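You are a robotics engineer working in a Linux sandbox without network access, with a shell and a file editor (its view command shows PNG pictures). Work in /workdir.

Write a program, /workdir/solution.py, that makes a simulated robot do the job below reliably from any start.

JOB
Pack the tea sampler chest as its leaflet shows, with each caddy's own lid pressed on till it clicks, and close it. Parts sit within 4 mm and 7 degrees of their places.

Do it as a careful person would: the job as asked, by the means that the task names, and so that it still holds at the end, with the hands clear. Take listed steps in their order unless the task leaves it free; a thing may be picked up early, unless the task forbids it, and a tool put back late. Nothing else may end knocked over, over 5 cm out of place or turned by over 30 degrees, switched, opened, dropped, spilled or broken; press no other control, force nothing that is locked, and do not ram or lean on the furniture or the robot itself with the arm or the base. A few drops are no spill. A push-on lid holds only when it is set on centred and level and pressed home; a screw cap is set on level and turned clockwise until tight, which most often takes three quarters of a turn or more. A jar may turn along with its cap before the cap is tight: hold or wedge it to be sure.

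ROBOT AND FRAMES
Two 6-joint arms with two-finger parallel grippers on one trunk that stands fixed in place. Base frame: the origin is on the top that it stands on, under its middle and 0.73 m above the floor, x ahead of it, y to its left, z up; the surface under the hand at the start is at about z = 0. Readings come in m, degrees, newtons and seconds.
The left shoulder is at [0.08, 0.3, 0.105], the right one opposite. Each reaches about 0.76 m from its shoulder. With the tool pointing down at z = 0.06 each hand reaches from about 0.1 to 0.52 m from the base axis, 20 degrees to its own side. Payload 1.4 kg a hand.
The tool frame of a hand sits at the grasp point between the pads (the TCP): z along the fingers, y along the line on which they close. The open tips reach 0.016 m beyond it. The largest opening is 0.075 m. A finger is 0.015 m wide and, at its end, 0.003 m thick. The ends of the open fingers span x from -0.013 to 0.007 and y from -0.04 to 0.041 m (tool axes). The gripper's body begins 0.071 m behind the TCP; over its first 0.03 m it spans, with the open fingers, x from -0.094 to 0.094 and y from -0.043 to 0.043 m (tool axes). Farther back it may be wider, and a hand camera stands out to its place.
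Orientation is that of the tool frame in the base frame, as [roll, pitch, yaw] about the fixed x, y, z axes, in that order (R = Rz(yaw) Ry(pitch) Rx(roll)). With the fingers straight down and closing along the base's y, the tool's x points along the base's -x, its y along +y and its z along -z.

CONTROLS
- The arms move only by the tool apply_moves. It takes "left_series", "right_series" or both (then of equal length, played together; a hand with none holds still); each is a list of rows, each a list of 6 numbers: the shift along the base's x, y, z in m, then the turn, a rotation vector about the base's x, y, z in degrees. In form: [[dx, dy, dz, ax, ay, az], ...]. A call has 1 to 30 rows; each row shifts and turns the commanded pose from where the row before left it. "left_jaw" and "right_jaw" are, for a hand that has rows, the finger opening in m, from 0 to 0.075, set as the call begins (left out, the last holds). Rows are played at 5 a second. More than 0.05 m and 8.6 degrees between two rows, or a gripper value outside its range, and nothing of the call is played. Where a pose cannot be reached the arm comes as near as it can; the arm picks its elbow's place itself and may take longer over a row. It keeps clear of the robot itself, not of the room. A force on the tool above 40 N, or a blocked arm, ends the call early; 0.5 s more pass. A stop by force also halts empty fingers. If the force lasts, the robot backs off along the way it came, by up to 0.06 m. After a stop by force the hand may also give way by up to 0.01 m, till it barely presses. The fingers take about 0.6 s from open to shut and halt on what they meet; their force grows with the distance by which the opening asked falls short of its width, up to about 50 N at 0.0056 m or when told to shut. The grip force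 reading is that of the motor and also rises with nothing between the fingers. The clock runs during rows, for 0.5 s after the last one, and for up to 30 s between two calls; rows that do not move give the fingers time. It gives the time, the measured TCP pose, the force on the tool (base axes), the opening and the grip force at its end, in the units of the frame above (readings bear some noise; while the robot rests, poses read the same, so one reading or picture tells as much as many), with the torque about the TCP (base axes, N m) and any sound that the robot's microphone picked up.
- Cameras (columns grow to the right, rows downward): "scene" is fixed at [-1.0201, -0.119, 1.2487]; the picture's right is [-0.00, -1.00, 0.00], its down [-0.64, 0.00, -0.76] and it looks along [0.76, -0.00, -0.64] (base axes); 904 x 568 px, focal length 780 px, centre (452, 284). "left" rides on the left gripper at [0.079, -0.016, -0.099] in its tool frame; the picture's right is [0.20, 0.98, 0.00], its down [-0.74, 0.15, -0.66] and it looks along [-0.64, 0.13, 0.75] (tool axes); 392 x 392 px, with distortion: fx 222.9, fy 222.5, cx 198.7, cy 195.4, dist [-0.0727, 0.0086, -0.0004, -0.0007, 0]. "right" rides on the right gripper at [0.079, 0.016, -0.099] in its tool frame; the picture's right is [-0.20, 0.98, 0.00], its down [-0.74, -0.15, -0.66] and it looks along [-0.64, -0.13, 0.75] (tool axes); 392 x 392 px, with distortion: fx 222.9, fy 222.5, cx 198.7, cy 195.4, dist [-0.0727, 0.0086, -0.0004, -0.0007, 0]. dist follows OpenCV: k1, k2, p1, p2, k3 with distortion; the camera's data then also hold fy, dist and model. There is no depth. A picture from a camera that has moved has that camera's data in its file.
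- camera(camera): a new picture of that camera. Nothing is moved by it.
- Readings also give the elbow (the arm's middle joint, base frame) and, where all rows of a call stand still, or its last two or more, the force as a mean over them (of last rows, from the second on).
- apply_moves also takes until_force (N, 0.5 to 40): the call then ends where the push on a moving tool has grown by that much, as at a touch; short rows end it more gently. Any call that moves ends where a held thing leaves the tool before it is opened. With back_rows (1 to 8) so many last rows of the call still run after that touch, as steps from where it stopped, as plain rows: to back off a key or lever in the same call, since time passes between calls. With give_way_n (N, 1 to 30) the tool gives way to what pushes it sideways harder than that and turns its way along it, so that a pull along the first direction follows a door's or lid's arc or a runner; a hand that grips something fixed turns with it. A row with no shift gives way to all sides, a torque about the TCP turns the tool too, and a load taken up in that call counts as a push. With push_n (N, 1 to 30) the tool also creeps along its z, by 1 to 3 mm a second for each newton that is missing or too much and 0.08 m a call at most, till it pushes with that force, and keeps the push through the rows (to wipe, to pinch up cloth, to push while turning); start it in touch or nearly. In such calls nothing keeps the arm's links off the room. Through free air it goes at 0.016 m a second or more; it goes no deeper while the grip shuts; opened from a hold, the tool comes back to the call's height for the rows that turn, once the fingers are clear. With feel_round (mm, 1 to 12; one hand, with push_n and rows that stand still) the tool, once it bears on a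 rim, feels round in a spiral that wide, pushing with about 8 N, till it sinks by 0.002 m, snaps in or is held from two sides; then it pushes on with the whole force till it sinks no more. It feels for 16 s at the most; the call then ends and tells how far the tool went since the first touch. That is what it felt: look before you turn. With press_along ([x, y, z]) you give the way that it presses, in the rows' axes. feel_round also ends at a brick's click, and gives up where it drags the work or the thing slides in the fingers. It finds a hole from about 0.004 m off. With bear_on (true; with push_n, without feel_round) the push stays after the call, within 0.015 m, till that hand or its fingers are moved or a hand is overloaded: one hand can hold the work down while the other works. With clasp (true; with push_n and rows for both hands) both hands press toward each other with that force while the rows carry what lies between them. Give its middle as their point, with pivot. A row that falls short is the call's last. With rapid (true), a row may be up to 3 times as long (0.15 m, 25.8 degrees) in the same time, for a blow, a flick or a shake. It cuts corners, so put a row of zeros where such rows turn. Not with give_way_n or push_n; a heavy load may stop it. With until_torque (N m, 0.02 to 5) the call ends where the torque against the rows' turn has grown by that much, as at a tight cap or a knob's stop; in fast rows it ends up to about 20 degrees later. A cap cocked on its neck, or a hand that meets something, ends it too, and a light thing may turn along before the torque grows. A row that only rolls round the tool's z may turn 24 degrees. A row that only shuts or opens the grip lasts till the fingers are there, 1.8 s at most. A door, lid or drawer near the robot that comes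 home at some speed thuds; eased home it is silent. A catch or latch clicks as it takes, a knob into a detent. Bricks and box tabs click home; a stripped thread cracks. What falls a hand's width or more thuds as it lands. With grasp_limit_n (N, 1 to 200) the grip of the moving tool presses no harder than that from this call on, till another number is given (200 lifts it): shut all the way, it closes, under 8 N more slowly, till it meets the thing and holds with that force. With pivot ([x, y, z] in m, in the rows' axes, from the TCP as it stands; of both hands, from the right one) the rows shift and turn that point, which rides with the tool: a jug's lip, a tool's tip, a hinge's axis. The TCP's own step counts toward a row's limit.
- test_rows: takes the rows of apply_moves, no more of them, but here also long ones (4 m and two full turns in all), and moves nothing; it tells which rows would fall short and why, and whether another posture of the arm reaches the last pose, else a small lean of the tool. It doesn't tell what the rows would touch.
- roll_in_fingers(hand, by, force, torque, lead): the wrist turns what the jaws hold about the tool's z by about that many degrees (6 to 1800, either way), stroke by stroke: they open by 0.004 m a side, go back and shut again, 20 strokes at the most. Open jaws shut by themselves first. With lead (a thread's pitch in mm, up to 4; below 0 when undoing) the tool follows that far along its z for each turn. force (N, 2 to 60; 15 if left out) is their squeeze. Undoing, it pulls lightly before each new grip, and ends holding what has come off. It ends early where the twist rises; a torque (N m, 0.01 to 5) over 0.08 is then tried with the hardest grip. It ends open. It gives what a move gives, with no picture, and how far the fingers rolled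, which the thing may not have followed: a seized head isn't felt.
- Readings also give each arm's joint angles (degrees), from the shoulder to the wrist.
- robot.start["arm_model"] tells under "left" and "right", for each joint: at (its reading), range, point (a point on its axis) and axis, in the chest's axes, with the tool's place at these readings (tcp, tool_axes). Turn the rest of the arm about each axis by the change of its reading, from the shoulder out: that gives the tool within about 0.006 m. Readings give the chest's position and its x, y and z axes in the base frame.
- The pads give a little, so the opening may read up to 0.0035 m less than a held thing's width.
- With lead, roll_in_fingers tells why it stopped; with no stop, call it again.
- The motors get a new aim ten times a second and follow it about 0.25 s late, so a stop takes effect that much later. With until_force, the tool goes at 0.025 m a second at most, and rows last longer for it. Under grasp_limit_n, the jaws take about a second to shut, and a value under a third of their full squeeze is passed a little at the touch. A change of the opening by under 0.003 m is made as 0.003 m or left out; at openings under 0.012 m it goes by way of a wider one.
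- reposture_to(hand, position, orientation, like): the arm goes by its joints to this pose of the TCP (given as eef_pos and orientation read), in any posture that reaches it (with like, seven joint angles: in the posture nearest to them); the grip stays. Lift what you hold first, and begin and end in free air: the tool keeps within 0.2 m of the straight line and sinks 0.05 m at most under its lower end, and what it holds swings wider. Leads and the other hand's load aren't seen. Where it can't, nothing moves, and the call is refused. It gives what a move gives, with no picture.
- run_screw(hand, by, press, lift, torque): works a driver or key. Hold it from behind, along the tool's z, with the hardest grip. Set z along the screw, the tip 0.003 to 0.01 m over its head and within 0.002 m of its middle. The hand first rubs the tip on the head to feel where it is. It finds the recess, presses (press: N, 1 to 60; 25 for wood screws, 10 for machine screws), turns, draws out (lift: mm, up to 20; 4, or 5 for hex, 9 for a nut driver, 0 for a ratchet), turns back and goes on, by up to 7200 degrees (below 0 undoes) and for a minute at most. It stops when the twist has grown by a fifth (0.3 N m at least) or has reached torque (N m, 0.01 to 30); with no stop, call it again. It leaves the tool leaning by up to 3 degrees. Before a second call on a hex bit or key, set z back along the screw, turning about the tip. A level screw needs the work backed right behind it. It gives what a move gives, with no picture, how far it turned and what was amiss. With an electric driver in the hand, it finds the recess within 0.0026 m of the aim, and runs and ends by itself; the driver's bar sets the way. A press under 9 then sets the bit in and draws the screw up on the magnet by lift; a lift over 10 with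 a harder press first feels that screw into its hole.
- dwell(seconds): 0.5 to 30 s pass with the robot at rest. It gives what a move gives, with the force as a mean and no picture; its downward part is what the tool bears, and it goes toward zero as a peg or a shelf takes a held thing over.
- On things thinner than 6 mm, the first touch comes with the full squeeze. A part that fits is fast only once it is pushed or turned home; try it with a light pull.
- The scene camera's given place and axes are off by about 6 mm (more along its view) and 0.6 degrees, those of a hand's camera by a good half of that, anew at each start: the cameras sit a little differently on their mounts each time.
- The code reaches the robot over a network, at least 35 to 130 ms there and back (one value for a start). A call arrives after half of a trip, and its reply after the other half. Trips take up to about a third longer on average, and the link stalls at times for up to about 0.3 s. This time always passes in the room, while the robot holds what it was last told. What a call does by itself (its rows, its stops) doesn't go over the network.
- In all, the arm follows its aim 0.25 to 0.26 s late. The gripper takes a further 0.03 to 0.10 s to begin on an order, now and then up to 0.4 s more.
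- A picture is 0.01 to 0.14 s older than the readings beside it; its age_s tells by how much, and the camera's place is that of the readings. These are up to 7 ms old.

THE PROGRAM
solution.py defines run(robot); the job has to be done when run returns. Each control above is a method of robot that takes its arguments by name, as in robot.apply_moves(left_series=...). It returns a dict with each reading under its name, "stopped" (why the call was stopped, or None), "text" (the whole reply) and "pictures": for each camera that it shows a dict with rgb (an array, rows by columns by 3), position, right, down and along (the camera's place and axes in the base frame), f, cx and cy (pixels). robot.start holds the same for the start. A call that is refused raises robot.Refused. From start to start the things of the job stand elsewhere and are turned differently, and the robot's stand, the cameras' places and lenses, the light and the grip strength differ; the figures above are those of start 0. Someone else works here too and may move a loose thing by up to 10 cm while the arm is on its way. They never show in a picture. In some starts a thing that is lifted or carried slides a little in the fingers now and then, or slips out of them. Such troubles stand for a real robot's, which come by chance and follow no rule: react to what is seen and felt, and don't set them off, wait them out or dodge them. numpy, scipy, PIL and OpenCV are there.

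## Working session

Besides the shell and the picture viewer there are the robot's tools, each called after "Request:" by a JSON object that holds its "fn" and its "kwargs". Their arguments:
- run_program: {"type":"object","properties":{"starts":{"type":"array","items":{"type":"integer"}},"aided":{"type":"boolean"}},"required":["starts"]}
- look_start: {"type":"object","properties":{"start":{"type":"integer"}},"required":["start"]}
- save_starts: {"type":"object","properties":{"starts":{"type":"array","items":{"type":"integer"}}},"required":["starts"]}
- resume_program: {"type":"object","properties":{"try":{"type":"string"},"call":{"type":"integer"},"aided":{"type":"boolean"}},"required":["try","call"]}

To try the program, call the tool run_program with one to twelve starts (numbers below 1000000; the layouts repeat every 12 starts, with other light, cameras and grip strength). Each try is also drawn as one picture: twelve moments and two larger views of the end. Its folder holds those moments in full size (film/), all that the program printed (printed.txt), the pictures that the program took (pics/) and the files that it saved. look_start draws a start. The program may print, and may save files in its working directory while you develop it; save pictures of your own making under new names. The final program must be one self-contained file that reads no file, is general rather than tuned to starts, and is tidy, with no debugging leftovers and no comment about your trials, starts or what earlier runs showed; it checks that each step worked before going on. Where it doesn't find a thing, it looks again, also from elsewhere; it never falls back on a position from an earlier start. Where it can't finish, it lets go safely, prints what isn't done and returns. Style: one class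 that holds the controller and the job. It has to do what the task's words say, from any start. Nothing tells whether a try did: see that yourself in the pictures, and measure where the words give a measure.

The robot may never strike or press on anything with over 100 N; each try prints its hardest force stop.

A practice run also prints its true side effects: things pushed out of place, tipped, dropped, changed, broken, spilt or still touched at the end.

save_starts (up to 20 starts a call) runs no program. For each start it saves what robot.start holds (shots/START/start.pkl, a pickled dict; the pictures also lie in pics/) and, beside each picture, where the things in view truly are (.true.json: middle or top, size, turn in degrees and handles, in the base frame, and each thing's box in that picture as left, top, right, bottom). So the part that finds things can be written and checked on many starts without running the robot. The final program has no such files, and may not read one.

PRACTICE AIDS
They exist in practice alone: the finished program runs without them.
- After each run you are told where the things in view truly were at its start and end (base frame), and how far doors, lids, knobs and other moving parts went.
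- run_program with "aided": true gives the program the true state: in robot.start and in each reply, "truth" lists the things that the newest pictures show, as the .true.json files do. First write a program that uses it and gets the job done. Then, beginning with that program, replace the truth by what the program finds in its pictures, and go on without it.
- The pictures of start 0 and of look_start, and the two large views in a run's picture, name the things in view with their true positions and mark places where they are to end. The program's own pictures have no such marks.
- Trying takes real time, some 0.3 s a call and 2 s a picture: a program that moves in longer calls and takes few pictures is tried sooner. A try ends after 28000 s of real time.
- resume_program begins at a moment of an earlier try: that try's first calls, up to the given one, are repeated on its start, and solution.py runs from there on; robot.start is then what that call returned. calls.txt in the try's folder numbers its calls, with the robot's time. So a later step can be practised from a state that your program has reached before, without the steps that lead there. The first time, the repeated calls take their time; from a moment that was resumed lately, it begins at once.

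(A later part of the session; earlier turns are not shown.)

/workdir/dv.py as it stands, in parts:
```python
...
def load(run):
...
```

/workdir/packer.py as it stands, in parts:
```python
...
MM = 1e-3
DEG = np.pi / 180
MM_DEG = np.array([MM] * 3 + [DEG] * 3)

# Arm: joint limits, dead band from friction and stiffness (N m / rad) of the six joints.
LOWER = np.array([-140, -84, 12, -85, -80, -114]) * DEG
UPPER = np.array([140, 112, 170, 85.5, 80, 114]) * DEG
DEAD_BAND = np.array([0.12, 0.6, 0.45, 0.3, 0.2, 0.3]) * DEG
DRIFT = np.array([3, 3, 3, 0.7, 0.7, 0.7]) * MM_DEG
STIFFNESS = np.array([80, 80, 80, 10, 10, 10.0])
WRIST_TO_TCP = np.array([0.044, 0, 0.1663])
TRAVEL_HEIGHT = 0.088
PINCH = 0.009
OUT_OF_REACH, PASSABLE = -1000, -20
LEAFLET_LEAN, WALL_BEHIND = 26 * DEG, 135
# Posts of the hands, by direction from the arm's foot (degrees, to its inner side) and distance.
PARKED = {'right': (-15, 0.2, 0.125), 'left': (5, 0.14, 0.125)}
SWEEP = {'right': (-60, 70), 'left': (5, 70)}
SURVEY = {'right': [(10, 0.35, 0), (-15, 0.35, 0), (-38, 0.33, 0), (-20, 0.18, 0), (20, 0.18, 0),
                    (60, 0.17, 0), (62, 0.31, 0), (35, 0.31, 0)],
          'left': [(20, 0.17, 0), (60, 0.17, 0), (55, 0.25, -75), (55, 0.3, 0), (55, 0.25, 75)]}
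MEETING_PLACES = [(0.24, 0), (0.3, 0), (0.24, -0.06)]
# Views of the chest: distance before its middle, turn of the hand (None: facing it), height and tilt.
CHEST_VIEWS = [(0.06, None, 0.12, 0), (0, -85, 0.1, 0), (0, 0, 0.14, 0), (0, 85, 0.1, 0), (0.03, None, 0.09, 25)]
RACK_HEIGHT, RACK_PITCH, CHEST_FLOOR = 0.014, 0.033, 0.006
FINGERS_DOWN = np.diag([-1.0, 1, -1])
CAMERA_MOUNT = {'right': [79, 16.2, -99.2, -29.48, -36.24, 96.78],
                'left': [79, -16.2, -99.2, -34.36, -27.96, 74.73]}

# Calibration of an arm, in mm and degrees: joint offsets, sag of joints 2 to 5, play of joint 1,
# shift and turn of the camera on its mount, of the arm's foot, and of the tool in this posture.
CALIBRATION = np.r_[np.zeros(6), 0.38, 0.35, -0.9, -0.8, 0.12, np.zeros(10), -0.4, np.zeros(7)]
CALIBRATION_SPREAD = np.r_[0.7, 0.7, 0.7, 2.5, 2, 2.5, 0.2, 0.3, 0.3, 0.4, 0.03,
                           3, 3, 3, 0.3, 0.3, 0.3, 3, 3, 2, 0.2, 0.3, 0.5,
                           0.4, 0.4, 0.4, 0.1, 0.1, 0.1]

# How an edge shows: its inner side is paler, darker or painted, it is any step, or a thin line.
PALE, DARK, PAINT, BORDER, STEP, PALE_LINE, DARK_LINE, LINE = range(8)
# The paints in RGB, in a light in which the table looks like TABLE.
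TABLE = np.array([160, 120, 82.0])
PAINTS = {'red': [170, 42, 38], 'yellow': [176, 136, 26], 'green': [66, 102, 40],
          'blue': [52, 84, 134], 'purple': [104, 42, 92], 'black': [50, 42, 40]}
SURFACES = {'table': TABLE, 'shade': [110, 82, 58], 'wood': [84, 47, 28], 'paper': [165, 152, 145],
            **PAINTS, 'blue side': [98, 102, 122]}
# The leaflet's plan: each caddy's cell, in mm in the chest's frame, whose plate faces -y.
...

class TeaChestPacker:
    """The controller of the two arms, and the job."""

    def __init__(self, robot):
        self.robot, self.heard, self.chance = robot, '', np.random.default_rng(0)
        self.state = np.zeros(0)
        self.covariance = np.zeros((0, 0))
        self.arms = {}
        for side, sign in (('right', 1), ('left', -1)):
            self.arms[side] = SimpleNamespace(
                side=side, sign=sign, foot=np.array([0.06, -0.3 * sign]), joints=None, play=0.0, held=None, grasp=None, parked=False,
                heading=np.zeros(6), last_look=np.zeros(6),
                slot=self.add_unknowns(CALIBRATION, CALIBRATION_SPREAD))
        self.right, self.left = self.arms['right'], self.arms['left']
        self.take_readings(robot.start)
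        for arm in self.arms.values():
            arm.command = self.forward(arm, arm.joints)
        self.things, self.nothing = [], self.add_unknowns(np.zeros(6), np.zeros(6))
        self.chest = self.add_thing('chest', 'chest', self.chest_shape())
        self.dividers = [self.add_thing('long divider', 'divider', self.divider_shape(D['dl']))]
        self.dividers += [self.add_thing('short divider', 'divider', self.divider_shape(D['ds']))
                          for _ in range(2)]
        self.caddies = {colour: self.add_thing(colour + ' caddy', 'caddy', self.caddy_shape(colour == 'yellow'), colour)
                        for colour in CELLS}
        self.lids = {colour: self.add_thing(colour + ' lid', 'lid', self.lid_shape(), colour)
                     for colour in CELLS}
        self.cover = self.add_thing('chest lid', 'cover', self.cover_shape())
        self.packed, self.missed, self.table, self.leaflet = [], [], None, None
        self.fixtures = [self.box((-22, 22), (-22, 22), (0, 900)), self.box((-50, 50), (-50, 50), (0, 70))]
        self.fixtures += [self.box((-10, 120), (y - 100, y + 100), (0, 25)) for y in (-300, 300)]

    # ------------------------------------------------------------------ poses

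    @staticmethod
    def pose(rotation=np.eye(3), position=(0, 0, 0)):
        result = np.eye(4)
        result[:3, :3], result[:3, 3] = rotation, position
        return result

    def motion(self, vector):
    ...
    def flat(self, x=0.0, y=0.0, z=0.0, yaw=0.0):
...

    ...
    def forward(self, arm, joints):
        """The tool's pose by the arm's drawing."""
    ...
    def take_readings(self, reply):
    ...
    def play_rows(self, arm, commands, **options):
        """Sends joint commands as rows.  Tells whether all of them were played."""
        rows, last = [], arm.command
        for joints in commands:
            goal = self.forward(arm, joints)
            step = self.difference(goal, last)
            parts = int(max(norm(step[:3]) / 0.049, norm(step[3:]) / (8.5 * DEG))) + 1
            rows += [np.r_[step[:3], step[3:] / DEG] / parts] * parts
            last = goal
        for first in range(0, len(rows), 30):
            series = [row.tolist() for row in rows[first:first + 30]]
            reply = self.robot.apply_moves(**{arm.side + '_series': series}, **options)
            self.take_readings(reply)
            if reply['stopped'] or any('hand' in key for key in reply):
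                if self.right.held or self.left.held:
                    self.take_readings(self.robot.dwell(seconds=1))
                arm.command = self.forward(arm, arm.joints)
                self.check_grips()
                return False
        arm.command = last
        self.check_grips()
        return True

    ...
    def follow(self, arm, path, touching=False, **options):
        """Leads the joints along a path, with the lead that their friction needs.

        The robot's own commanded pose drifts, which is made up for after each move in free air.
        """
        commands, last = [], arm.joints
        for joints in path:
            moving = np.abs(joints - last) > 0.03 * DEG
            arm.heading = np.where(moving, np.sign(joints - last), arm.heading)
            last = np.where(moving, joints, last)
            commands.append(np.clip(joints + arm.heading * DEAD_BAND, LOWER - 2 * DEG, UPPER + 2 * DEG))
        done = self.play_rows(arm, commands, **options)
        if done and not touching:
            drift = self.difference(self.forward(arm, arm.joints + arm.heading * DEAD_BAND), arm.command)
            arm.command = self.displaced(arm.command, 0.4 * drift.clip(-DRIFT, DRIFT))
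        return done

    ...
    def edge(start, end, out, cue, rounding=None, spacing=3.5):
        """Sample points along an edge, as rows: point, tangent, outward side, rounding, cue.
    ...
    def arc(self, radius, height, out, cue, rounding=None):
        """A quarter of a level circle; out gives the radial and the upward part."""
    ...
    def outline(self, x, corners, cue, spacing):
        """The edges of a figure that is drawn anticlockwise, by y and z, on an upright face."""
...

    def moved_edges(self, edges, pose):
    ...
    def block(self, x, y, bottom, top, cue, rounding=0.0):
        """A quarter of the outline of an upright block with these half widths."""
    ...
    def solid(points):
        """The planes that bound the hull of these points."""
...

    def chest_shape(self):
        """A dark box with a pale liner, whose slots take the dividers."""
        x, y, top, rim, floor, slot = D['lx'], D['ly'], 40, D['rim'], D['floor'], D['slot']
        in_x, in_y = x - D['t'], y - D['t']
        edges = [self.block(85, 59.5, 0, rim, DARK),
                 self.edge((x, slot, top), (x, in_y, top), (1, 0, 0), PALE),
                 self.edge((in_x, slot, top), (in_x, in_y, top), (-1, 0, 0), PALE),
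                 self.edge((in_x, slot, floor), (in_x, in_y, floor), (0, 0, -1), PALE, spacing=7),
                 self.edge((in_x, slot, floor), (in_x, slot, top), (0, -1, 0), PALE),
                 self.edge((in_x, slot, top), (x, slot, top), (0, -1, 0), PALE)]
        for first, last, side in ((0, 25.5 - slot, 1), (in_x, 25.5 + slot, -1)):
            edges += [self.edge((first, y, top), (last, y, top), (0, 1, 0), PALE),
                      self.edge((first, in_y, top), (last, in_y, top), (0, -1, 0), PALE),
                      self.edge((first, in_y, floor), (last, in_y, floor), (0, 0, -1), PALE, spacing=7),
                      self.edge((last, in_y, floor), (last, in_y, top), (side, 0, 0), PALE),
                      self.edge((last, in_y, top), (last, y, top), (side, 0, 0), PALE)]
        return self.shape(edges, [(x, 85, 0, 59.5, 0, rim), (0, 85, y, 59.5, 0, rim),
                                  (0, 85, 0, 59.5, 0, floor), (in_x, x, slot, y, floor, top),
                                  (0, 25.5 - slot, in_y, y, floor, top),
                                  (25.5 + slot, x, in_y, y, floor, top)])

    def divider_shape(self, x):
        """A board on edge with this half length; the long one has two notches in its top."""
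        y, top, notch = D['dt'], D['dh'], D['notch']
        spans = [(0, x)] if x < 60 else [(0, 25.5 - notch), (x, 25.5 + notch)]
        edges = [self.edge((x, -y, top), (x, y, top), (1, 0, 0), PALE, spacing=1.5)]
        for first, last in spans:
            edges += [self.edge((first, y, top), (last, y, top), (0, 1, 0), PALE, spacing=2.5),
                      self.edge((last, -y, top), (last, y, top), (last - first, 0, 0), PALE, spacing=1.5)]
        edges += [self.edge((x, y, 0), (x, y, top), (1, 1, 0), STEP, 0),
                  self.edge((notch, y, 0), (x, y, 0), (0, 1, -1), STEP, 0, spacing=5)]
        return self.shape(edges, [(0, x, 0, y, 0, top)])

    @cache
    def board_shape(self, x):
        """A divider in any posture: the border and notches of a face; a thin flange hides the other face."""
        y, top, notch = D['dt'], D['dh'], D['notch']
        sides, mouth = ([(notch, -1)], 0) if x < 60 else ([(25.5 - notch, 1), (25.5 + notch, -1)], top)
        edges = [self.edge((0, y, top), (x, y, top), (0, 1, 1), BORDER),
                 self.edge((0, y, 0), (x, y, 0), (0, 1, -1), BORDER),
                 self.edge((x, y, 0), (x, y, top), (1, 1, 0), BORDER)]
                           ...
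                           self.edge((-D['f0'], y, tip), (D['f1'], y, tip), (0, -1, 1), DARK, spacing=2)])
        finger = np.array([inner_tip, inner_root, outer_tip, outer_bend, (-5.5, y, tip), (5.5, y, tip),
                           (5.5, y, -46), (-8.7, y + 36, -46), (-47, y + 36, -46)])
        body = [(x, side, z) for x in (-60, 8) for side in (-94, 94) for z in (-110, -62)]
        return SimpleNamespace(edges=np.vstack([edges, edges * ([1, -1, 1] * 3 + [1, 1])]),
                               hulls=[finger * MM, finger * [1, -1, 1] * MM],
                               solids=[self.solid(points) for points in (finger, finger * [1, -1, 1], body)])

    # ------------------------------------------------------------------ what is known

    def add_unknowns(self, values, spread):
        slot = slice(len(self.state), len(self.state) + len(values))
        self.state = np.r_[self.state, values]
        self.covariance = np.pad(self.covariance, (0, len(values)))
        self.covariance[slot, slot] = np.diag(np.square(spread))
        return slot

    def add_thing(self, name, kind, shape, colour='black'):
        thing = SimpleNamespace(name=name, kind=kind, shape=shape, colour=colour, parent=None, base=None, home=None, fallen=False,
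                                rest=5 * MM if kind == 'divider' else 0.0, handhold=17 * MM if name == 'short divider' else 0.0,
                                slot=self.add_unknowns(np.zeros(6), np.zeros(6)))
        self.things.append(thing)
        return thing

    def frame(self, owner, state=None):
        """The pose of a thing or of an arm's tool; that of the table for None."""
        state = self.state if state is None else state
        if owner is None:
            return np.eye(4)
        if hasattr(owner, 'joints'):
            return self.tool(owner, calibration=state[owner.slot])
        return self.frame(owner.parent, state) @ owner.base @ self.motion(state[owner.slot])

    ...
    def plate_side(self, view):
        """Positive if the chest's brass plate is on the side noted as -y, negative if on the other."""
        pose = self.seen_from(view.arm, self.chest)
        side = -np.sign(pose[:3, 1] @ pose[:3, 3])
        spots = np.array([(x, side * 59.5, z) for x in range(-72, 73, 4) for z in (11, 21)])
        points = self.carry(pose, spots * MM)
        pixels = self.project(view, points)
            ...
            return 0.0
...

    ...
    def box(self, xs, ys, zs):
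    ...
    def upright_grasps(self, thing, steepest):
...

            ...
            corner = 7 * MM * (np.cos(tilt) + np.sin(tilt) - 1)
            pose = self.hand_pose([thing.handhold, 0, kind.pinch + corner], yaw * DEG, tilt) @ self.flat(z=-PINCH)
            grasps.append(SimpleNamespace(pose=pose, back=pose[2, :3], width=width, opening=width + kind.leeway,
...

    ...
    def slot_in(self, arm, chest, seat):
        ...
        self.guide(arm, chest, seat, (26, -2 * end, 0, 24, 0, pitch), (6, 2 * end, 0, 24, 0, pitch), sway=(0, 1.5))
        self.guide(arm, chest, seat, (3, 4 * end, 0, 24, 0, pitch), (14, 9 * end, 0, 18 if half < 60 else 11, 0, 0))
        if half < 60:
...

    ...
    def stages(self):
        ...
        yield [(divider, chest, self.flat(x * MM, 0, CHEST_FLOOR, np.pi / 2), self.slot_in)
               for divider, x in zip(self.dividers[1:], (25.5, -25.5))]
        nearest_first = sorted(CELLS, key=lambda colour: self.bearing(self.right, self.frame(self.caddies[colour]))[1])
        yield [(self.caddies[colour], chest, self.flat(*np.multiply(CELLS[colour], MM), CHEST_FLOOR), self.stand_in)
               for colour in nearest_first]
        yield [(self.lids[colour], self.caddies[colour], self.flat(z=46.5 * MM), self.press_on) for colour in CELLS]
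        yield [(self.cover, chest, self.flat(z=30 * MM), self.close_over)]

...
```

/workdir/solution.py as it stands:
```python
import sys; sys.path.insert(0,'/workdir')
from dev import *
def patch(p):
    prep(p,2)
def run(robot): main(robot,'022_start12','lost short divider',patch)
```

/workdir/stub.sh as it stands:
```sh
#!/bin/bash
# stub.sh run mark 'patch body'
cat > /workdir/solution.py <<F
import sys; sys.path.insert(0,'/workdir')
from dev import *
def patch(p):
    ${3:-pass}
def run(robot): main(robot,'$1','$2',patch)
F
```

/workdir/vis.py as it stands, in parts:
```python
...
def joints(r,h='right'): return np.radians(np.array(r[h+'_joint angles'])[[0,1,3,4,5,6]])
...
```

Request:
{"fn": "resume_program", "kwargs": {"try": "022_start12", "call": 75, "aided": true}}

```text
start 12: the program ran to its end; ended at 384 s after 112 calls; force stops 0; side effects: none; picture: runs/035_start12/film.png
truly, at the start (base frame, m): sampler chest middle [0.371, -0.062, 0.02], turned -41.0 degrees; long divider middle [0.165, -0.124, 0.022], turned -34.0 degrees; short divider middle [0.129, -0.179, 0.022], turned -34.0 degrees; short divider middle [0.147, -0.152, 0.022], turned -34.0 degrees; small red caddy middle [0.266, 0.162, 0.028], turned -49.0 degrees; small yellow caddy middle [0.19, -0.031, 0.028], turned -11.0 degrees; small green caddy middle [0.294, 0.274, 0.028], turned -24.0 degrees; small blue caddy middle [0.111, 0.056, 0.028], turned -30.0 degrees; small purple caddy middle [0.352, 0.111, 0.028], turned -18.0 degrees; small black caddy middle [0.198, 0.104, 0.028], turned -68.0 degrees; glazed chest lid middle [0.554, -0.183, 0.033], turned -46.0 degrees; red caddy lid middle [0.345, -0.343, 0.007], turned -75.0 degrees; yellow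 caddy lid middle [0.483, -0.359, 0.007], turned -24.0 degrees; green caddy lid middle [0.387, -0.244, 0.007], turned -30.0 degrees; blue caddy lid middle [0.495, -0.269, 0.007], turned -34.0 degrees; purple caddy lid middle [0.42, -0.307, 0.007], turned -62.0 degrees
truly, at the end (base frame, m): sampler chest middle [0.369, -0.061, 0.02], turned -41.0 degrees; long divider middle [0.369, -0.06, 0.023], turned 139.0 degrees; short divider middle [0.389, -0.077, 0.023], turned 49.0 degrees; short divider middle [0.148, -0.149, 0.022], turned -34.0 degrees; small red caddy middle [0.266, 0.162, 0.028], turned -49.0 degrees; small yellow caddy middle [0.19, -0.031, 0.028], turned -11.0 degrees; small green caddy middle [0.294, 0.274, 0.028], turned -24.0 degrees; small blue caddy middle [0.111, 0.056, 0.028], turned -30.0 degrees; small purple caddy middle [0.352, 0.111, 0.028], turned -18.0 degrees; small black caddy middle [0.198, 0.104, 0.028], turned -68.0 degrees; glazed chest lid middle [0.554, -0.183, 0.033], turned -46.0 degrees; red caddy lid middle [0.345, -0.343, 0.007], turned -75.0 degrees; yellow caddy lid middle [0.483, -0.359, 0.007], turned -24.0 degrees; green caddy lid middle [0.387, -0.244, 0.007], turned -30.0 degrees; blue caddy lid middle [0.495, -0.269, 0.007], turned -34.0 degrees; purple caddy lid middle [0.42, -0.307, 0.007], turned -62.0 degrees
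Not packed: red caddy, yellow caddy, green caddy, blue caddy, purple caddy, black caddy, red lid, yellow lid, green lid, blue lid, purple lid, black lid, chest lid.
done 2
```

```bash
cd /workdir && cat runs/035_start12/dev.txt | cut -c1-130 | grep -v ' track ' | sed -n '4,60p'
```

```text
   v5 search short divider False 
   v5 rummage short divider True 23s [ 134.9 -173.    16. ] tilt 90
   TRUE [ 148. -150.   22.] tilt 11
  turn_over short divider
  take right short divider w34 o56 score 1 lean 0
  !! #98 t223.8 None {'right hand out of reach, approached as far as the arm can': "row 20 (row 20: the arm would meet the robot's
  !! #100 t225.2 None {'right hand out of reach, approached as far as the arm can': "row 3 (row 3: the arm would meet the robot's 
  !! #101 t226.0 None {'right hand out of reach, approached as far as the arm can': "row 1 (row 1: the arm would meet the robot's 
  !! #102 t226.9 None {'right hand out of reach, approached as far as the arm can': "row 1 (row 1: the arm would meet the robot's 
  !! #103 t227.7 None {'right hand out of reach, approached as far as the arm can': "row 1 (row 1: the arm would meet the robot's 
  !! #104 t228.5 None {'right hand out of reach, approached as far as the arm can': "row 1 (row 1: the arm would meet the robot's 
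   #105 jaw 0 -> 0.0 38.5
   #106 jaw 56 -> 56.4 0.1
  turn_over short divider
  take right short divider w34 o56 score 1 lean 0
  !! #108 t238.7 None {'right hand out of reach, approached as far as the arm can': "row 15 (row 15: the arm would meet the robot'
  turn_over short divider
  take right short divider w34 o56 score -2 lean 20
  !! #110 t240.7 None {'right hand out of reach, approached as far as the arm can': "row 1 (row 1: the arm would meet the robot's 
  turn_over short divider
  take right short divider w34 o56 score -5 lean 0
  !! #115 t247.9 None {'right hand out of reach, approached as far as the arm can': "row 3 (row 3: the arm would meet the robot's 
  !! #116 t248.7 None {'right hand out of reach, approached as far as the arm can': "row 1 (row 1: the arm would meet the robot's 
  !! #117 t249.6 None {'right hand out of reach, approached as far as the arm can': "row 1 (row 1: the arm would meet the robot's 
  !! #118 t250.4 None {'right hand out of reach, approached as far as the arm can': "row 1 (row 1: the arm would meet the robot's 
   #119 jaw 0 -> 0.0 38.1
   #120 jaw 56 -> 56.2 0.0
  turn_over short divider
  take right short divider w34 o56 score -8 lean 0
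  !! #125 t261.4 None {'right hand out of reach, approached as far as the arm can': "row 2 (row 2: the arm would meet the robot's 
  !! #126 t262.3 None {'right hand out of reach, approached as far as the arm can': "row 1 (row 1: the arm would meet the robot's 
  !! #127 t263.1 None {'right hand out of reach, approached as far as the arm can': "row 1 (row 1: the arm would meet the robot's 
  !! #128 t263.9 None {'right hand out of reach, approached as far as the arm can': "row 1 (row 1: the arm would meet the robot's 
   #129 jaw 0 -> 0.9 0.1
   #130 jaw 56 -> 55.9 0.0
  turn_over short divider
  take right short divider w34 o56 score -9 lean 10
  !! #132 t274.0 None {'right hand out of reach, approached as far as the arm can': "row 16 (row 16: the arm would meet the robot'
  turn_over short divider
  take right short divider w34 o56 score -12 lean 20
  !! #134 t276.0 None {'right hand out of reach, approached as far as the arm can': "row 1 (row 1: the arm would meet the robot's 
  turn_over short divider
  take right short divider w34 o56 score -15 lean 10
   #143 jaw 0 -> 32.9 37.1
== took short divider call 144 t 293 real 218 {'apply_moves': 160, 'camera': 21}
  hand_over from right at [240.    0.  143.5] width 4.0 apart 20.0 [ 66.2 -32.9 153.3  -0.4  -5.9  75.6] [-55.1 -34.7 147.3   6.1 
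   #154 jaw 0 -> 3.1 49.8
   #155 jaw 56 -> 55.9 0.0
== passed call 157 t 320 real 264 {'apply_moves': 198, 'camera': 26}
  hand_over from left at [300.    0.  149.1] width 4.0 apart 33.0 [-37.9 -21.9 156.4 -25.9 -25.5 109.7] [  25.6  -12.7  156.9  -32
   #169 jaw 0 -> 3.1 49.9
   #170 jaw 26 -> 26.1 0.0
== passed+ call 172 t 348 real 304 {'apply_moves': 233, 'camera': 30}
   #176 to [-2.   0.  44.   0.   6.1] -> [-2.  -0.2 43.6 -0.1  5.7  0.2] F [2.3 1.7 0.3]
   #179 to [ 2.   0.  24.   0.   6.1] -> [ 0.5  0.7 25.  -0.4  6.2 -0.2] F [2.1 1.3 0.2]
   #180 to [ 9.  0. 18.  0.  0.] -> [ 8.2  0.6 20.2 -0.1  0.3 -0. ] F [-1.8 -1.4 -0.2]
   #181 to [0. 0. 8.] -> [-0.8  0.4 12.4  0.1 -0.3  0.1] F [ 0.   0.3 -0.6]
```

```bash
cd /workdir && cat > last.sh <<'E'
#!/bin/bash
d=$(ls -d /workdir/runs/* | sort | tail -1); echo $d; grep -v ' track \| jaw \| to \[\| push ' $d/dev.txt | cut -c1-${2:-120} | sed "s/ real .*//" | head -${1:-30}
E
chmod +x last.sh; ./stub.sh 022_start12 'lost yellow caddy' "p.things[1].parent is p.chest or 1/0; prep(p,5)"
```

```text
(no output)
```

Request:
{"fn": "resume_program", "kwargs": {"try": "022_start12", "call": 116, "aided": true}}

```text
start 12: the program ran to its end; ended at 3869 s after 1299 calls; force stops 0; side effects: none; picture: runs/036_start12/film.png
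truly, at the start (base frame, m): sampler chest middle [0.371, -0.062, 0.02], turned -41.0 degrees; long divider middle [0.165, -0.124, 0.022], turned -34.0 degrees; short divider middle [0.129, -0.179, 0.022], turned -34.0 degrees; short divider middle [0.147, -0.152, 0.022], turned -34.0 degrees; small red caddy middle [0.266, 0.162, 0.028], turned -49.0 degrees; small yellow caddy middle [0.19, -0.031, 0.028], turned -11.0 degrees; small green caddy middle [0.294, 0.274, 0.028], turned -24.0 degrees; small blue caddy middle [0.111, 0.056, 0.028], turned -30.0 degrees; small purple caddy middle [0.352, 0.111, 0.028], turned -18.0 degrees; small black caddy middle [0.198, 0.104, 0.028], turned -68.0 degrees; glazed chest lid middle [0.554, -0.183, 0.033], turned -46.0 degrees; red caddy lid middle [0.345, -0.343, 0.007], turned -75.0 degrees; yellow caddy lid middle [0.483, -0.359, 0.007], turned -24.0 degrees; green caddy lid middle [0.387, -0.244, 0.007], turned -30.0 degrees; blue caddy lid middle [0.495, -0.269, 0.007], turned -34.0 degrees; purple caddy lid middle [0.42, -0.307, 0.007], turned -62.0 degrees
truly, at the end (base frame, m): sampler chest middle [0.368, -0.059, 0.02], turned -40.0 degrees; long divider middle [0.367, -0.059, 0.023], turned 140.0 degrees; short divider middle [0.13, -0.172, 0.016], turned -31.0 degrees; short divider middle [0.35, -0.036, 0.039], turned -130.0 degrees; small red caddy middle [0.266, 0.162, 0.028], turned -49.0 degrees; small yellow caddy middle [0.171, -0.029, 0.028], turned -47.0 degrees; small green caddy middle [0.294, 0.274, 0.028], turned -24.0 degrees; small blue caddy middle [0.111, 0.056, 0.028], turned -30.0 degrees; small purple caddy middle [0.352, 0.111, 0.028], turned -18.0 degrees; small black caddy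 middle [0.198, 0.104, 0.028], turned -68.0 degrees; glazed chest lid middle [0.554, -0.183, 0.033], turned -46.0 degrees; red caddy lid middle [0.345, -0.343, 0.007], turned -75.0 degrees; yellow caddy lid middle [0.483, -0.359, 0.007], turned -24.0 degrees; green caddy lid middle [0.387, -0.244, 0.007], turned -30.0 degrees; blue caddy lid middle [0.495, -0.269, 0.007], turned -34.0 degrees; purple caddy lid middle [0.42, -0.307, 0.007], turned -62.0 degrees
Trouble: the yellow caddy slipped out of the fingers.
Trouble: the yellow caddy slipped out of the fingers.
Trouble: the yellow caddy does not go into its place.
FAILED
```

```bash
cd /workdir && ./last.sh
```

```text
/workdir/runs/036_start12
  locate yellow caddy
   v5 rummage yellow caddy True 25s [331.7 -15.8  70.2] tilt 8
   TRUE [326. -19.  70.] tilt 8
  take right yellow caddy w44 o66 score 39 lean 12
== took yellow caddy call 145 t 293
  put_away yellow caddy
  take right yellow caddy w44 o66 score 39 lean 12
  locate yellow caddy
   v19 rummage yellow caddy True 20s [340.3   0.3  67.6] tilt 1
   TRUE [335.  -3.  67.] tilt 1
  take right yellow caddy w44 o66 score 26 lean 15
  !! #242 t564.8 stopped in row 8 (right hand): the held thing left the tool; the comma {}
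  LOST at [340.5   0.7  99. ]
== lost yellow caddy call 243 t 566
  locate yellow caddy
   v24 rummage yellow caddy True 27s [383.8 -13.2  59.3] tilt 73
   TRUE [378. -17.  59.] tilt 73
  relay yellow caddy
  turn_over yellow caddy
  take right yellow caddy w44 o66 score 22 lean 17
== took yellow caddy+ call 258 t 615
  hand_over from right at [300.    0.  224.3] width 44.0 apart 9.7 [  41.9  -28.3  131.2   18.4   -2.9 -101.5] [-48.7 -2
== passed call 275 t 646
  hand_over from left at [300.    0.  165.6] width 44.0 apart 19.1 [-27.1   5.8 150.2 -60.9 -52.5  99.9] [  17.5    0.8 
== passed+ call 289 t 673
  put_away yellow caddy
  take right yellow caddy w44 o66 score 39 lean 10
== took yellow caddy++ call 376 t 918
  put_away yellow caddy
  take right yellow caddy w44 o66 score 39 lean 10
```

```bash
cd /workdir && python - <<'E'
import pickle,glob,collections
c=collections.Counter(); st=collections.Counter()
for f in glob.glob('runs/*/log.pkl'):
    try: L=pickle.load(open(f,'rb'))
    except Exception: continue
    for e in L:
        if len(e)==4 and isinstance(e[3],dict):
            for k in e[3]:
                if not k.startswith(('left_','right_','chest')): c[k[:70] if not k.startswith('stopped in') else 'stopped in']+=1
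            if e[3].get('stopped'): st[str(e[3]['stopped']).split(':',1)[-1][:60]]+=1
            if e[3].get('heard'): st['heard '+e[3]['heard']]+=1
print(c); print(st)
E
awk 'length>120{print FILENAME": "FNR": "length}' packer.py | wc -l; grep -n "D\['" packer.py | wc -l
```

```text
Counter({'stopped': 18717, 'text': 18717, 't': 13652, "right joints allow a turn about the tool's z of": 12643, 'taken': 5065, "left joints allow a turn about the tool's z of": 983, 'heard': 198, 'right hand out of reach, approached as far as the arm can': 104, 'stops so far': 80, 'stopped in': 32, 'the left forearm leant on something, up to 6 N': 9, 'the left forearm leant on something, up to 7 N': 4, 'the left forearm leant on something, up to 15 N': 2, 'left hand out of reach, approached as far as the arm can': 2, 'the left forearm leant on something, up to 26 N': 1, 'the left forearm leant on something, up to 10 N': 1, 'the left forearm leant on something, up to 16 N': 1, 'the left forearm leant on something, up to 11 N': 1, 'the left forearm leant on something, up to 4 N': 1})
Counter({'heard snap': 190, ' the held thing left the tool; the commanded pose is now the': 27, 'heard thud': 8, ' the arm was blocked; the commanded pose is now the measured': 5})
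20
20
```

```bash
cd /workdir && python - <<'E'
import pickle,glob,collections
for f in sorted(glob.glob('runs/*/log.pkl')):
    try: L=pickle.load(open(f,'rb'))
    except Exception: continue
    o=[]
    for e in L:
        if len(e)==4 and isinstance(e[3],dict):
            for k in e[3]:
                if 'leant' in k: o.append((e[0],k[-5:],e[3]['left_joint angles'],e[3]['left_elbow']))
    if o: print(f,len(o),o[:2])
E
grep -l leant runs/*/calls.txt runs/*/dev.txt 2>/dev/null | head -20
```

```text
runs/008_start13/log.pkl 1 [(3, ' 26 N', [-13.6, -21.3, 0.0, 122.7, 79.2, 90.6, 0.2], [-0.0143, 0.2821, 0.3511])]
runs/008_start14/log.pkl 14 [(3, ' 11 N', [-18.7, -21.8, 0.0, 123.6, 78.7, 90.5, 0.8], [-0.014, 0.2751, 0.3501]), (5, 'o 7 N', [-18.8, -21.9, 0.0, 123.6, 78.7, 90.5, 0.8], [-0.014, 0.2751, 0.3501])]
runs/008_start15/log.pkl 1 [(3, ' 16 N', [-15.4, -21.7, 0.0, 122.9, 79.2, 90.5, -0.3], [-0.0151, 0.279, 0.3501])]
runs/008_start17/log.pkl 2 [(3, ' 15 N', [-16.5, -21.1, 0.0, 123.4, 78.2, 90.5, 0.9], [-0.0119, 0.2789, 0.3509]), (28, 'o 6 N', [20.1, -12.4, 0.0, 115.3, 77.5, 89.8, -0.5], [0.0249, 0.313, 0.363])]
runs/008_start20/log.pkl 1 [(3, ' 10 N', [-16.8, -21.7, 0.0, 123.3, 78.6, 90.5, 0.7], [-0.014, 0.278, 0.3499])]
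runs/008_start22/log.pkl 1 [(3, ' 15 N', [-10.8, -20.5, 0.0, 121.9, 79.0, 90.4, -0.1], [-0.011, 0.2859, 0.352])]
```

```bash
cd /workdir && python - <<'E'
s=open('packer.py').read()
a=s.index("# Arm: joint limits"); b=s.index("class TeaChestPacker")
s=s[:a]+'''# Arm: joint limits, dead band from friction and stiffness (N m / rad) of the six joints.
LOWER = np.array([-140, -84, 12, -85, -80, -114]) * DEG
UPPER = np.array([140, 112, 170, 85.5, 80, 114]) * DEG
DEAD_BAND = np.array([0.12, 0.6, 0.45, 0.3, 0.2, 0.3]) * DEG
STIFFNESS = np.array([80, 80, 80, 10, 10, 10.0])
MOST_DRIFT = np.array([3, 3, 3, 0.7, 0.7, 0.7]) * MM_DEG
WRIST_TO_TCP = np.array([0.044, 0, 0.1663])
FINGERS_DOWN = np.diag([-1.0, 1, -1])
TCP_TO_PINCH = 0.009
CAMERA_MOUNT = {'right': [79, 16.2, -99.2, -29.48, -36.24, 96.78],
                'left': [79, -16.2, -99.2, -34.36, -27.96, 74.73]}
# Calibration of an arm, in mm and degrees: joint offsets, sag of joints 2 to 5, play of joint 1,
# shift and turn of the camera on its mount, of the arm's foot, and of the tool in this posture.
CALIBRATION = np.r_[np.zeros(6), 0.38, 0.35, -0.9, -0.8, 0.12, np.zeros(10), -0.4, np.zeros(7)]
CALIBRATION_SPREAD = np.r_[0.7, 0.7, 0.7, 2.5, 2, 2.5, 0.2, 0.3, 0.3, 0.4, 0.03,
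                           3, 3, 3, 0.3, 0.3, 0.3, 3, 3, 2, 0.2, 0.3, 0.5,
                           0.4, 0.4, 0.4, 0.1, 0.1, 0.1]

# Posts of the hands, by direction from the arm's foot (degrees, to its inner side) and distance,
# with a height for parking and a turn of the hand for looking round.
PARKED = {'right': (-15, 0.2, 0.125), 'left': (5, 0.14, 0.125)}
SWEEP = {'right': (-60, 70), 'left': (5, 70)}
SURVEY = {'right': [(10, 0.35, 0), (-15, 0.35, 0), (-38, 0.33, 0), (-20, 0.18, 0), (20, 0.18, 0),
                    (60, 0.17, 0), (62, 0.31, 0), (35, 0.31, 0)],
          'left': [(20, 0.17, 0), (60, 0.17, 0), (55, 0.25, -75), (55, 0.3, 0), (55, 0.25, 75)]}
# Views of the chest: distance before its middle, turn of the hand (None: facing it), height and tilt.
CHEST_VIEWS = [(0.06, None, 0.12, 0), (0, -85, 0.1, 0), (0, 0, 0.14, 0), (0, 85, 0.1, 0), (0.03, None, 0.09, 25)]
MEETING_PLACES = [(0.24, 0), (0.3, 0), (0.24, -0.06)]
TRAVEL_HEIGHT = 0.088
OUT_OF_REACH, PASSABLE = -1000, -20

# How an edge shows: its inner side is paler, darker or painted, it is any step, or a thin line.
PALE, DARK, PAINT, BORDER, STEP, PALE_LINE, DARK_LINE, LINE = range(8)
# The paints in RGB, in a light in which the table looks like TABLE.
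TABLE = np.array([160, 120, 82.0])
PAINTS = {'red': [170, 42, 38], 'yellow': [176, 136, 26], 'green': [66, 102, 40],
          'blue': [52, 84, 134], 'purple': [104, 42, 92], 'black': [50, 42, 40]}
SURFACES = {'table': TABLE, 'shade': [110, 82, 58], 'wood': [84, 47, 28], 'paper': [165, 152, 145],
            **PAINTS, 'blue side': [98, 102, 122]}

# The leaflet's plan: each caddy's cell, in mm in the chest's frame, whose plate faces -y.
CELLS = {'red': (-51, 25.5), 'yellow': (0, 25.5), 'green': (51, 25.5),
         'blue': (-51, -25.5), 'purple': (0, -25.5), 'black': (51, -25.5)}
# Sizes of the parts in mm; widths and lengths are halves.
CHEST_X, CHEST_Y, SLOT, SLOT_X = 85, 59.5, 2.75, 25.5
DIVIDER_Y, DIVIDER_TOP, CADDY_SHOULDER = 1.95, 34, 46.5
LEAF = [(5.6, 35.3), (0.2, 33.4), (-5, 27.2), (-5.2, 19.1), (0.2, 21), (5.4, 27.2)]
RACK_HEIGHT, RACK_PITCH, CHEST_FLOOR, CHEST_RIM = 0.014, 0.033, 0.006, 0.03
LEAFLET_PLAN, LEAFLET_LEAN, WALL_BEHIND = [(250, 40, 0, -1), (210, 20, 20, 1)], 26 * DEG, 135

# The kinds of things.
# Seeing them.  turns: like positions in a full turn; error: how well a fit tells the pose (mm, degrees);
# proof: the least evidence for a find; postures: how many are tried for a fallen one; level, mark and plan:
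# the height at which it is sought from above, what shows there (None: its paint), and nested rectangles
# (half length, half width, middle, sign) in which that is or is not expected.
# Handling them.  widths: between the fingers, by the hand's yaw; leeway and slack: how much wider these open,
# as a rule and in a tight place; pinch: the height of the grip; steepest: the hand's tilt; force: the squeeze;
# slip: how far it may slide in the grip (mm, degrees); hover and lift: heights before and after taking it.
KINDS = {
    'chest': SimpleNamespace(
        turns=2, error=[0.15, 0.15, 0.2, 0.1, 0.1, 0.07], proof=300,
        level=40, mark='ridge', plan=[(80, 54, 0, 1), (73, 48, 0, 0), (62, 36, 0, -1)]),
    'divider': SimpleNamespace(
        turns=2, error=[0.3, 0.1, 0.5, 0.5, 0.3, 0.1], proof=200,
        level=39, mark='ridge', plan=[(68, 3, 0, -1), (52, 3, 0, 1)],
        widths={0: 0.004}, leeway=0.02, slack=0.012, pinch=0.022, steepest=20, force=40,
        slip=[1.5, 0.3, 4, 1, 6, 0.7], hover=0.04, lift=0.045),
    'caddy': SimpleNamespace(
        turns=4, error=[0.4, 0.4, 0.7, 1, 1, 0.7], proof=85, postures=250,
        level=33, mark=None, plan=[(45, 45, 0, -1), (34, 34, 0, 0), (24, 24, 0, 1)],
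        widths={0: 0.044}, leeway=0.022, slack=0.004, pinch=0.0415, steepest=20, force=40,
        slip=[0.7, 0.3, 4, 0.7, 3.5, 0.7], hover=0.04, lift=0.065),
    'lid': SimpleNamespace(
        turns=24, error=[0.3, 0.3, 0.8, 2, 2, 1], proof=50, postures=50,
        level=11, mark=None, plan=[(32, 32, 0, -1), (24, 24, 0, 0), (17, 17, 0, 1)],
        widths={0: 0.04}, leeway=0.02, slack=0.005, pinch=0.0095, steepest=25, force=35,
        slip=[0.7, 0.3, 2, 1, 4, 0.7], hover=0.035, lift=0.028),
    'cover': SimpleNamespace(
        turns=2, error=[0.3, 0.3, 0.4, 0.2, 0.2, 0.1], proof=300, postures=250,
        level=30, mark='wood', plan=[(115, 90, 0, -1), (95, 70, 0, 0), (85, 60, 0, 1)],
        widths={0: 0.012, 90: 0.04}, leeway=0.026, slack=0.015, pinch=0.055, steepest=35, force=50,
        slip=[1.5, 0.3, 4, 1, 6, 0.7], hover=0.035, lift=0.05),
    'jaws': SimpleNamespace(turns=1, error=[0.4, 0.3, 0.5, 0.5, 0.5, 0.5], slip=np.zeros(6))}

# Spreads of a pose (mm, degrees): of a thing on the table, after a fall, in the fingers, in its seat and
# just let go; of a tool far from the postures in which it was calibrated; and what counts as in place.
RESTING = np.array([4, 4, 0.2, 0.2, 0.2, 5.0])
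TUMBLED = np.array([15, 15, 15, 20, 20, 20.0])
GRIPPED = np.array([1, 0.3, 1, 0.5, 1, 0.3])
SEATED = np.array([1.5, 1.5, 0.1, 0.2, 0.2, 2])
RELEASED = np.array([0.8, 0.8, 0.2, 0.3, 0.3, 1])
UNUSUAL_POSTURE = np.array([6, 6, 6, 1.5, 1.5, 1.5])
IN_PLACE = np.array([3, 3, 2, 3, 3, 5])
# Where to aim, in mm, when a thing catches on the rim of its seat.
SEEKING = [(0, 0)] + [(radius * np.cos(angle * DEG), radius * np.sin(angle * DEG))
                      for radius, angles in ((2.2, (0, 180, 60, 240, 120, 300)), (4, range(20, 360, 45)))
                      for angle in angles]


'''+s[b:]
s=s.replace("clip(-DRIFT, DRIFT)","clip(-MOST_DRIFT, MOST_DRIFT)").replace("z=PINCH","z=TCP_TO_PINCH").replace("z=-PINCH","z=-TCP_TO_PINCH")
a=s.index("    def chest_shape(self):"); b=s.index("    # ------------------------------------------------------------------ what is known")
s=s[:a]+'''    def chest_shape(self):
        """A dark box with a pale liner, whose slots take the dividers."""
        x, y, in_x, in_y, top, rim, floor = 78.4, 52.85, 74.8, 49.25, 40, 30.7, 7.4
        edges = [self.block(CHEST_X, CHEST_Y, 0, rim, DARK),
                 self.edge((x, SLOT, top), (x, in_y, top), (1, 0, 0), PALE),
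                 self.edge((in_x, SLOT, top), (in_x, in_y, top), (-1, 0, 0), PALE),
                 self.edge((in_x, SLOT, floor), (in_x, in_y, floor), (0, 0, -1), PALE, spacing=7),
                 self.edge((in_x, SLOT, floor), (in_x, SLOT, top), (0, -1, 0), PALE),
                 self.edge((in_x, SLOT, top), (x, SLOT, top), (0, -1, 0), PALE)]
        for first, last, side in ((0, SLOT_X - SLOT, 1), (in_x, SLOT_X + SLOT, -1)):
            edges += [self.edge((first, y, top), (last, y, top), (0, 1, 0), PALE),
                      self.edge((first, in_y, top), (last, in_y, top), (0, -1, 0), PALE),
                      self.edge((first, in_y, floor), (last, in_y, floor), (0, 0, -1), PALE, spacing=7),
                      self.edge((last, in_y, floor), (last, in_y, top), (side, 0, 0), PALE),
                      self.edge((last, in_y, top), (last, y, top), (side, 0, 0), PALE)]
        return self.shape(edges, [(x, CHEST_X, 0, CHEST_Y, 0, rim), (0, CHEST_X, y, CHEST_Y, 0, rim),
                                  (0, CHEST_X, 0, CHEST_Y, 0, floor), (in_x, x, SLOT, y, floor, top),
                                  (0, SLOT_X - SLOT, in_y, y, floor, top), (SLOT_X + SLOT, x, in_y, y, floor, top)])

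    def divider_shape(self, x):
        """A board on edge with this half length; the long one has two notches in its top."""
        y, top = DIVIDER_Y, DIVIDER_TOP
        spans = [(0, x)] if x < CHEST_Y else [(0, SLOT_X - SLOT), (x, SLOT_X + SLOT)]
        edges = [self.edge((x, -y, top), (x, y, top), (1, 0, 0), PALE, spacing=1.5)]
        for first, last in spans:
            edges += [self.edge((first, y, top), (last, y, top), (0, 1, 0), PALE, spacing=2.5),
                      self.edge((last, -y, top), (last, y, top), (last - first, 0, 0), PALE, spacing=1.5)]
        edges += [self.edge((x, y, 0), (x, y, top), (1, 1, 0), STEP, 0),
                  self.edge((SLOT, y, 0), (x, y, 0), (0, 1, -1), STEP, 0, spacing=5)]
        return self.shape(edges, [(0, x, 0, y, 0, top)])

    @cache
    def board_shape(self, x):
        """A divider in any posture: the border and notches of a face; a thin flange hides the other face."""
        y, top = DIVIDER_Y, DIVIDER_TOP
        sides, mouth = ([(SLOT, -1)], 0) if x < CHEST_Y else ([(SLOT_X - SLOT, 1), (SLOT_X + SLOT, -1)], top)
        edges = [self.edge((0, y, top), (x, y, top), (0, 1, 1), BORDER),
                 self.edge((0, y, 0), (x, y, 0), (0, 1, -1), BORDER),
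                 self.edge((x, y, 0), (x, y, top), (1, 1, 0), BORDER)]
        edges += [self.edge((side, y, mouth), (side, y, top / 2), (out, 0, 0), PALE, spacing=1.5)
                  for side, out in sides]
        shape = self.shape(edges, [(0, x, 0, y, 0, top)])
        shape.solids.append(self.box((-x - 3, x + 3), (-0.3, 0.3), (-3, top + 3)))
        return shape

    def caddy_shape(self, dark_print):
        """A square tin with a round neck; each side shows a leaf in a frame."""
        half, body, top, frame, low, high = 21.9, CADDY_SHOULDER, 55.3, 17.6, 4.8, 41
        line, patch = (DARK_LINE, DARK) if dark_print else (PALE_LINE, PALE)
        edges = [self.block(half, half, 0, body, PAINT, 3), self.arc(15.4, top, (1, 0), DARK)]
        boxes = [(0, half, 0, frame + 1, low - 1, high + 1), (0, frame + 1, 0, half, low - 1, high + 1),
                 (0, half - 1.5, 0, half - 1.5, 1.5, body - 1)]
        shape = self.shape(edges, boxes, [(17, body - 1, top)])
        border = [(-frame, low), (frame, low), (frame, high), (-frame, high)]
        label = np.vstack([self.outline(half, border, line, 3.5), self.outline(half, LEAF, patch, 1.7)])
        for quarter in range(4):
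            shape.edges = np.vstack([shape.edges, self.moved_edges(label, self.flat(yaw=quarter * np.pi / 2))])
        return shape

    def lid_shape(self):
        """A round cap with a thin ring on its top."""
        radius, top, rounding = 20, 13.7, 1
        edges = [self.arc(radius - rounding, top - rounding, (1, 1), PAINT, rounding),
                 self.arc(radius, 0, (1, -1), PAINT, 0), self.arc(14.2, top, (1, 0), LINE),
                 self.edge((0, 0, 0), (0, 0, top), (1, 1, 0), PAINT, radius), self.arc(17.6, 0, (1, 0), DARK)]
        return self.shape(edges, [], [(radius - 0.5, 0, top)])

    def cover_shape(self):
        """A dark frame with two windows and a handle on the bar between them."""
        x, y, top, in_x, in_y, bar, wall = CHEST_X, CHEST_Y, 44, 71.3, 45.7, 6.8, 5.1
        edges = [self.block(x, y, 0, top, DARK),
                 self.edge((0, in_y, top), (in_x, in_y, top), (0, -1, 0), STEP),
                 self.edge((0, bar, top), (in_x, bar, top), (0, 1, 0), STEP),
                 self.edge((in_x, bar, top), (in_x, in_y, top), (-1, 0, 0), STEP),
                 self.edge((0, y - wall, 0), (x - wall, y - wall, 0), (0, -1, -1), DARK, 0),
                 self.edge((x - wall, 0, 0), (x - wall, y - wall, 0), (-1, 0, -1), DARK, 0),
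                 self.block(20, 6, top, 66, STEP, 1)]
        return self.shape(edges, [(x - wall, x, 0, y, 0, top), (0, x, y - wall, y, 0, top),
                                  (0, x, 0, bar, top - 5, top), (in_x, x, 0, y, top - 5, top),
                                  (0, x, in_y, y, top - 5, top), (0, 19.5, 0, 5.5, top, 65.5)])

    def jaws_shape(self, gap):
        """The two fingers and the gripper's body in the tool frame."""
        y, tip, front, back, thickness = gap / MM / 2 - 0.55, 15, 7, -8.8, 3.4
        inner_tip, inner_root = (back, y, tip - 3), (-59.15, y + 3.6, tip - 56)
        outer_tip, outer_bend = (front, y + thickness, tip - 2), (5, y + 9.25, -11.5)
        edges = np.vstack([self.edge(inner_tip, inner_root, (-1, -1, 1), DARK, spacing=2),
                           self.edge(outer_tip, outer_bend, (0, 1, 0), DARK, spacing=1.5),
                           self.edge((front, y, tip), (front, y + thickness, tip), (0, 0, 1), DARK, spacing=1),
                           self.edge((back, y, tip), (front, y, tip), (0, -1, 1), DARK, spacing=2)])
        finger = np.array([inner_tip, inner_root, outer_tip, outer_bend, (-5.5, y, tip), (5.5, y, tip),
                           (5.5, y, -46), (-8.7, y + 36, -46), (-47, y + 36, -46)])
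        body = [(x, side, z) for x in (-60, 8) for side in (-94, 94) for z in (-110, -62)]
        return SimpleNamespace(edges=np.vstack([edges, edges * ([1, -1, 1] * 3 + [1, 1])]),
                               hulls=[finger * MM, finger * [1, -1, 1] * MM],
                               solids=[self.solid(points) for points in (finger, finger * [1, -1, 1], body)])

'''+s[b:]
a=s.index("    def __init__(self, robot):"); b=s.index("    # ------------------------------------------------------------------ poses")
s=s[:a]+'''    def __init__(self, robot):
        self.robot, self.heard, self.chance = robot, '', np.random.default_rng(0)
        self.state, self.covariance = np.zeros(0), np.zeros((0, 0))
        self.right, self.left = self.add_arm('right', 1), self.add_arm('left', -1)
        self.arms = {'right': self.right, 'left': self.left}
        self.take_readings(robot.start)
        for arm in self.arms.values():
            arm.command = self.forward(arm, arm.joints)
        self.things, self.nothing = [], self.add_unknowns(np.zeros(6), np.zeros(6))
        self.chest = self.add_thing('chest', 'chest', self.chest_shape())
        self.dividers = [self.add_thing(length + ' divider', 'divider', self.divider_shape(half))
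                         for length, half in (('long', 78), ('short', 52), ('short', 52))]
        self.caddies = {colour: self.add_thing(colour + ' caddy', 'caddy', self.caddy_shape(colour == 'yellow'), colour)
                        for colour in CELLS}
        self.lids = {colour: self.add_thing(colour + ' lid', 'lid', self.lid_shape(), colour) for colour in CELLS}
        self.cover = self.add_thing('chest lid', 'cover', self.cover_shape())
        self.packed, self.missed, self.table, self.leaflet = [], [], None, None
        trunk = [self.box((-22, 22), (-22, 22), (0, 900)), self.box((-50, 50), (-50, 50), (0, 70))]
        self.fixtures = trunk + [self.box((-10, 120), (y - 100, y + 100), (0, 25)) for y in (-300, 300)]

'''+s[b:]
a=s.index("    def add_thing(self"); b=s.index("    def frame(self, owner")
s=s[:a]+'''    def add_arm(self, side, sign):
        return SimpleNamespace(side=side, sign=sign, foot=np.array([0.06, -0.3 * sign]), joints=None, play=0.0,
                               heading=np.zeros(6), last_look=np.zeros(6), held=None, grasp=None, parked=False,
                               slot=self.add_unknowns(CALIBRATION, CALIBRATION_SPREAD))

    def add_thing(self, name, kind, shape, colour='black'):
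        """A thing's pose is its base on its parent (the table, a thing or an arm), corrected by its unknowns."""
        thing = SimpleNamespace(name=name, kind=kind, shape=shape, colour=colour, parent=None, base=None, home=None,
                                fallen=False, rest=5 * MM if kind == 'divider' else 0.0,
                                handhold=17 * MM if name == 'short divider' else 0.0,
                                slot=self.add_unknowns(np.zeros(6), np.zeros(6)))
        self.things.append(thing)
        return thing

'''+s[b:]
s=s.replace("any('hand' in key for key in reply)","any('out of reach' in key for key in reply)")
s=s.replace("self.flat(z=46.5 * MM), self.press_on) for colour in CELLS]","self.flat(z=CADDY_SHOULDER * MM), self.press_on)\n               for colour in CELLS]").replace("self.flat(z=30 * MM), self.close_over","self.flat(z=CHEST_RIM), self.close_over").replace("(25.5, -25.5))]\n        nearest","(SLOT_X, -SLOT_X))]\n        nearest")
s=s.replace("(x, side * 59.5, z)","(x, side * CHEST_Y, z)").replace("if half < 60","if half < CHEST_Y")
open('packer.py','w').write(s)
E
awk 'length>120{print FNR": "$0}' packer.py; grep -n "D\['\|[^_]PINCH" packer.py; python - <<'E'
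import sys; sys.path.insert(0,'/workdir')
import packer,packer_v6,pickle,numpy as np
class F: start=pickle.load(open('/workdir/shots/0/start.pkl','rb'))
a,b=packer.TeaChestPacker(F),packer_v6.TeaChestPacker(F)
print(max(abs(x.shape.edges-y.shape.edges).max() for x,y in zip(a.things,b.things)),[abs(np.sort(x.shape.hulls[0],0)-np.sort(y.shape.hulls[0],0)).max().round(9) for x,y in zip(a.things,b.things)][::4],abs(a.jaws_shape(.03).edges-b.jaws_shape(.03).edges).max(),abs(a.board_shape(78).edges-b.board_shape(78).edges).max())
E
```

```text
839:         offsets = steps[best[1]] + 0.25 * (before - after)[best] / np.minimum((before - 2 * middle + after)[best], -1e-6)
976:             return [pose @ self.flat(y=groove * RACK_PITCH) for pose in racked[:1] + found[:3] for groove in range(-2, 3)]
995:             return self.variance(KINDS[thing.kind].slip, inv(pose) @ self.tool(thing.parent) @ self.flat(z=TCP_TO_PINCH))
1066:             self.attach(thing, None, self.flat(*pose[:2, 3], thing.rest, self.yaw_of(pose)), RESTING * [10, 10, 1, 1, 1, 5])
1124:             poses = [inv(camera) @ pose for pose in below + self.proposals(view, thing) + self.tumbled_poses(view, thing)]
1307:         solids = self.fixtures + [self.box((-100, 100), (-100, 100), (-250, 15)) @ inv(self.post(other, *PARKED[other.side]))]
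1365:             pose = self.hand_pose([thing.handhold, 0, kind.pinch + corner], yaw * DEG, tilt) @ self.flat(z=-TCP_TO_PINCH)
1555:         self.guide(arm, chest, seat, (3, 4 * end, 0, 24, 0, pitch), (14, 9 * end, 0, 18 if half < CHEST_Y else 11, 0, 0))
1608:         self.attach(thing, holder, self.nearest_turn(thing, seat, inv(self.frame(holder)) @ self.frame(thing)), RELEASED)
1636:         spots = [(thing.home, 0.2)] + list(self.free_spots(thing, self.raised(hanging, -self.heights(thing, hanging).min())))
1661:         return min(self.room(self.backed(inv(still.pose), moving, distance), self.hand(moving.width, moving.opening).points,
1696:                                                     for grasp in self.all_grasps(thing) for turn in self.like_turns(thing, 4)]
1725:         finals = [self.changed(grasp, pose=turn @ grasp.pose) for grasp in finals[:3] for turn in self.like_turns(thing, 4)]
1.3877787807814457e-17 [np.float64(0.0), np.float64(0.0), np.float64(0.0), np.float64(0.0), np.float64(0.0)] 0.0 0.0
```

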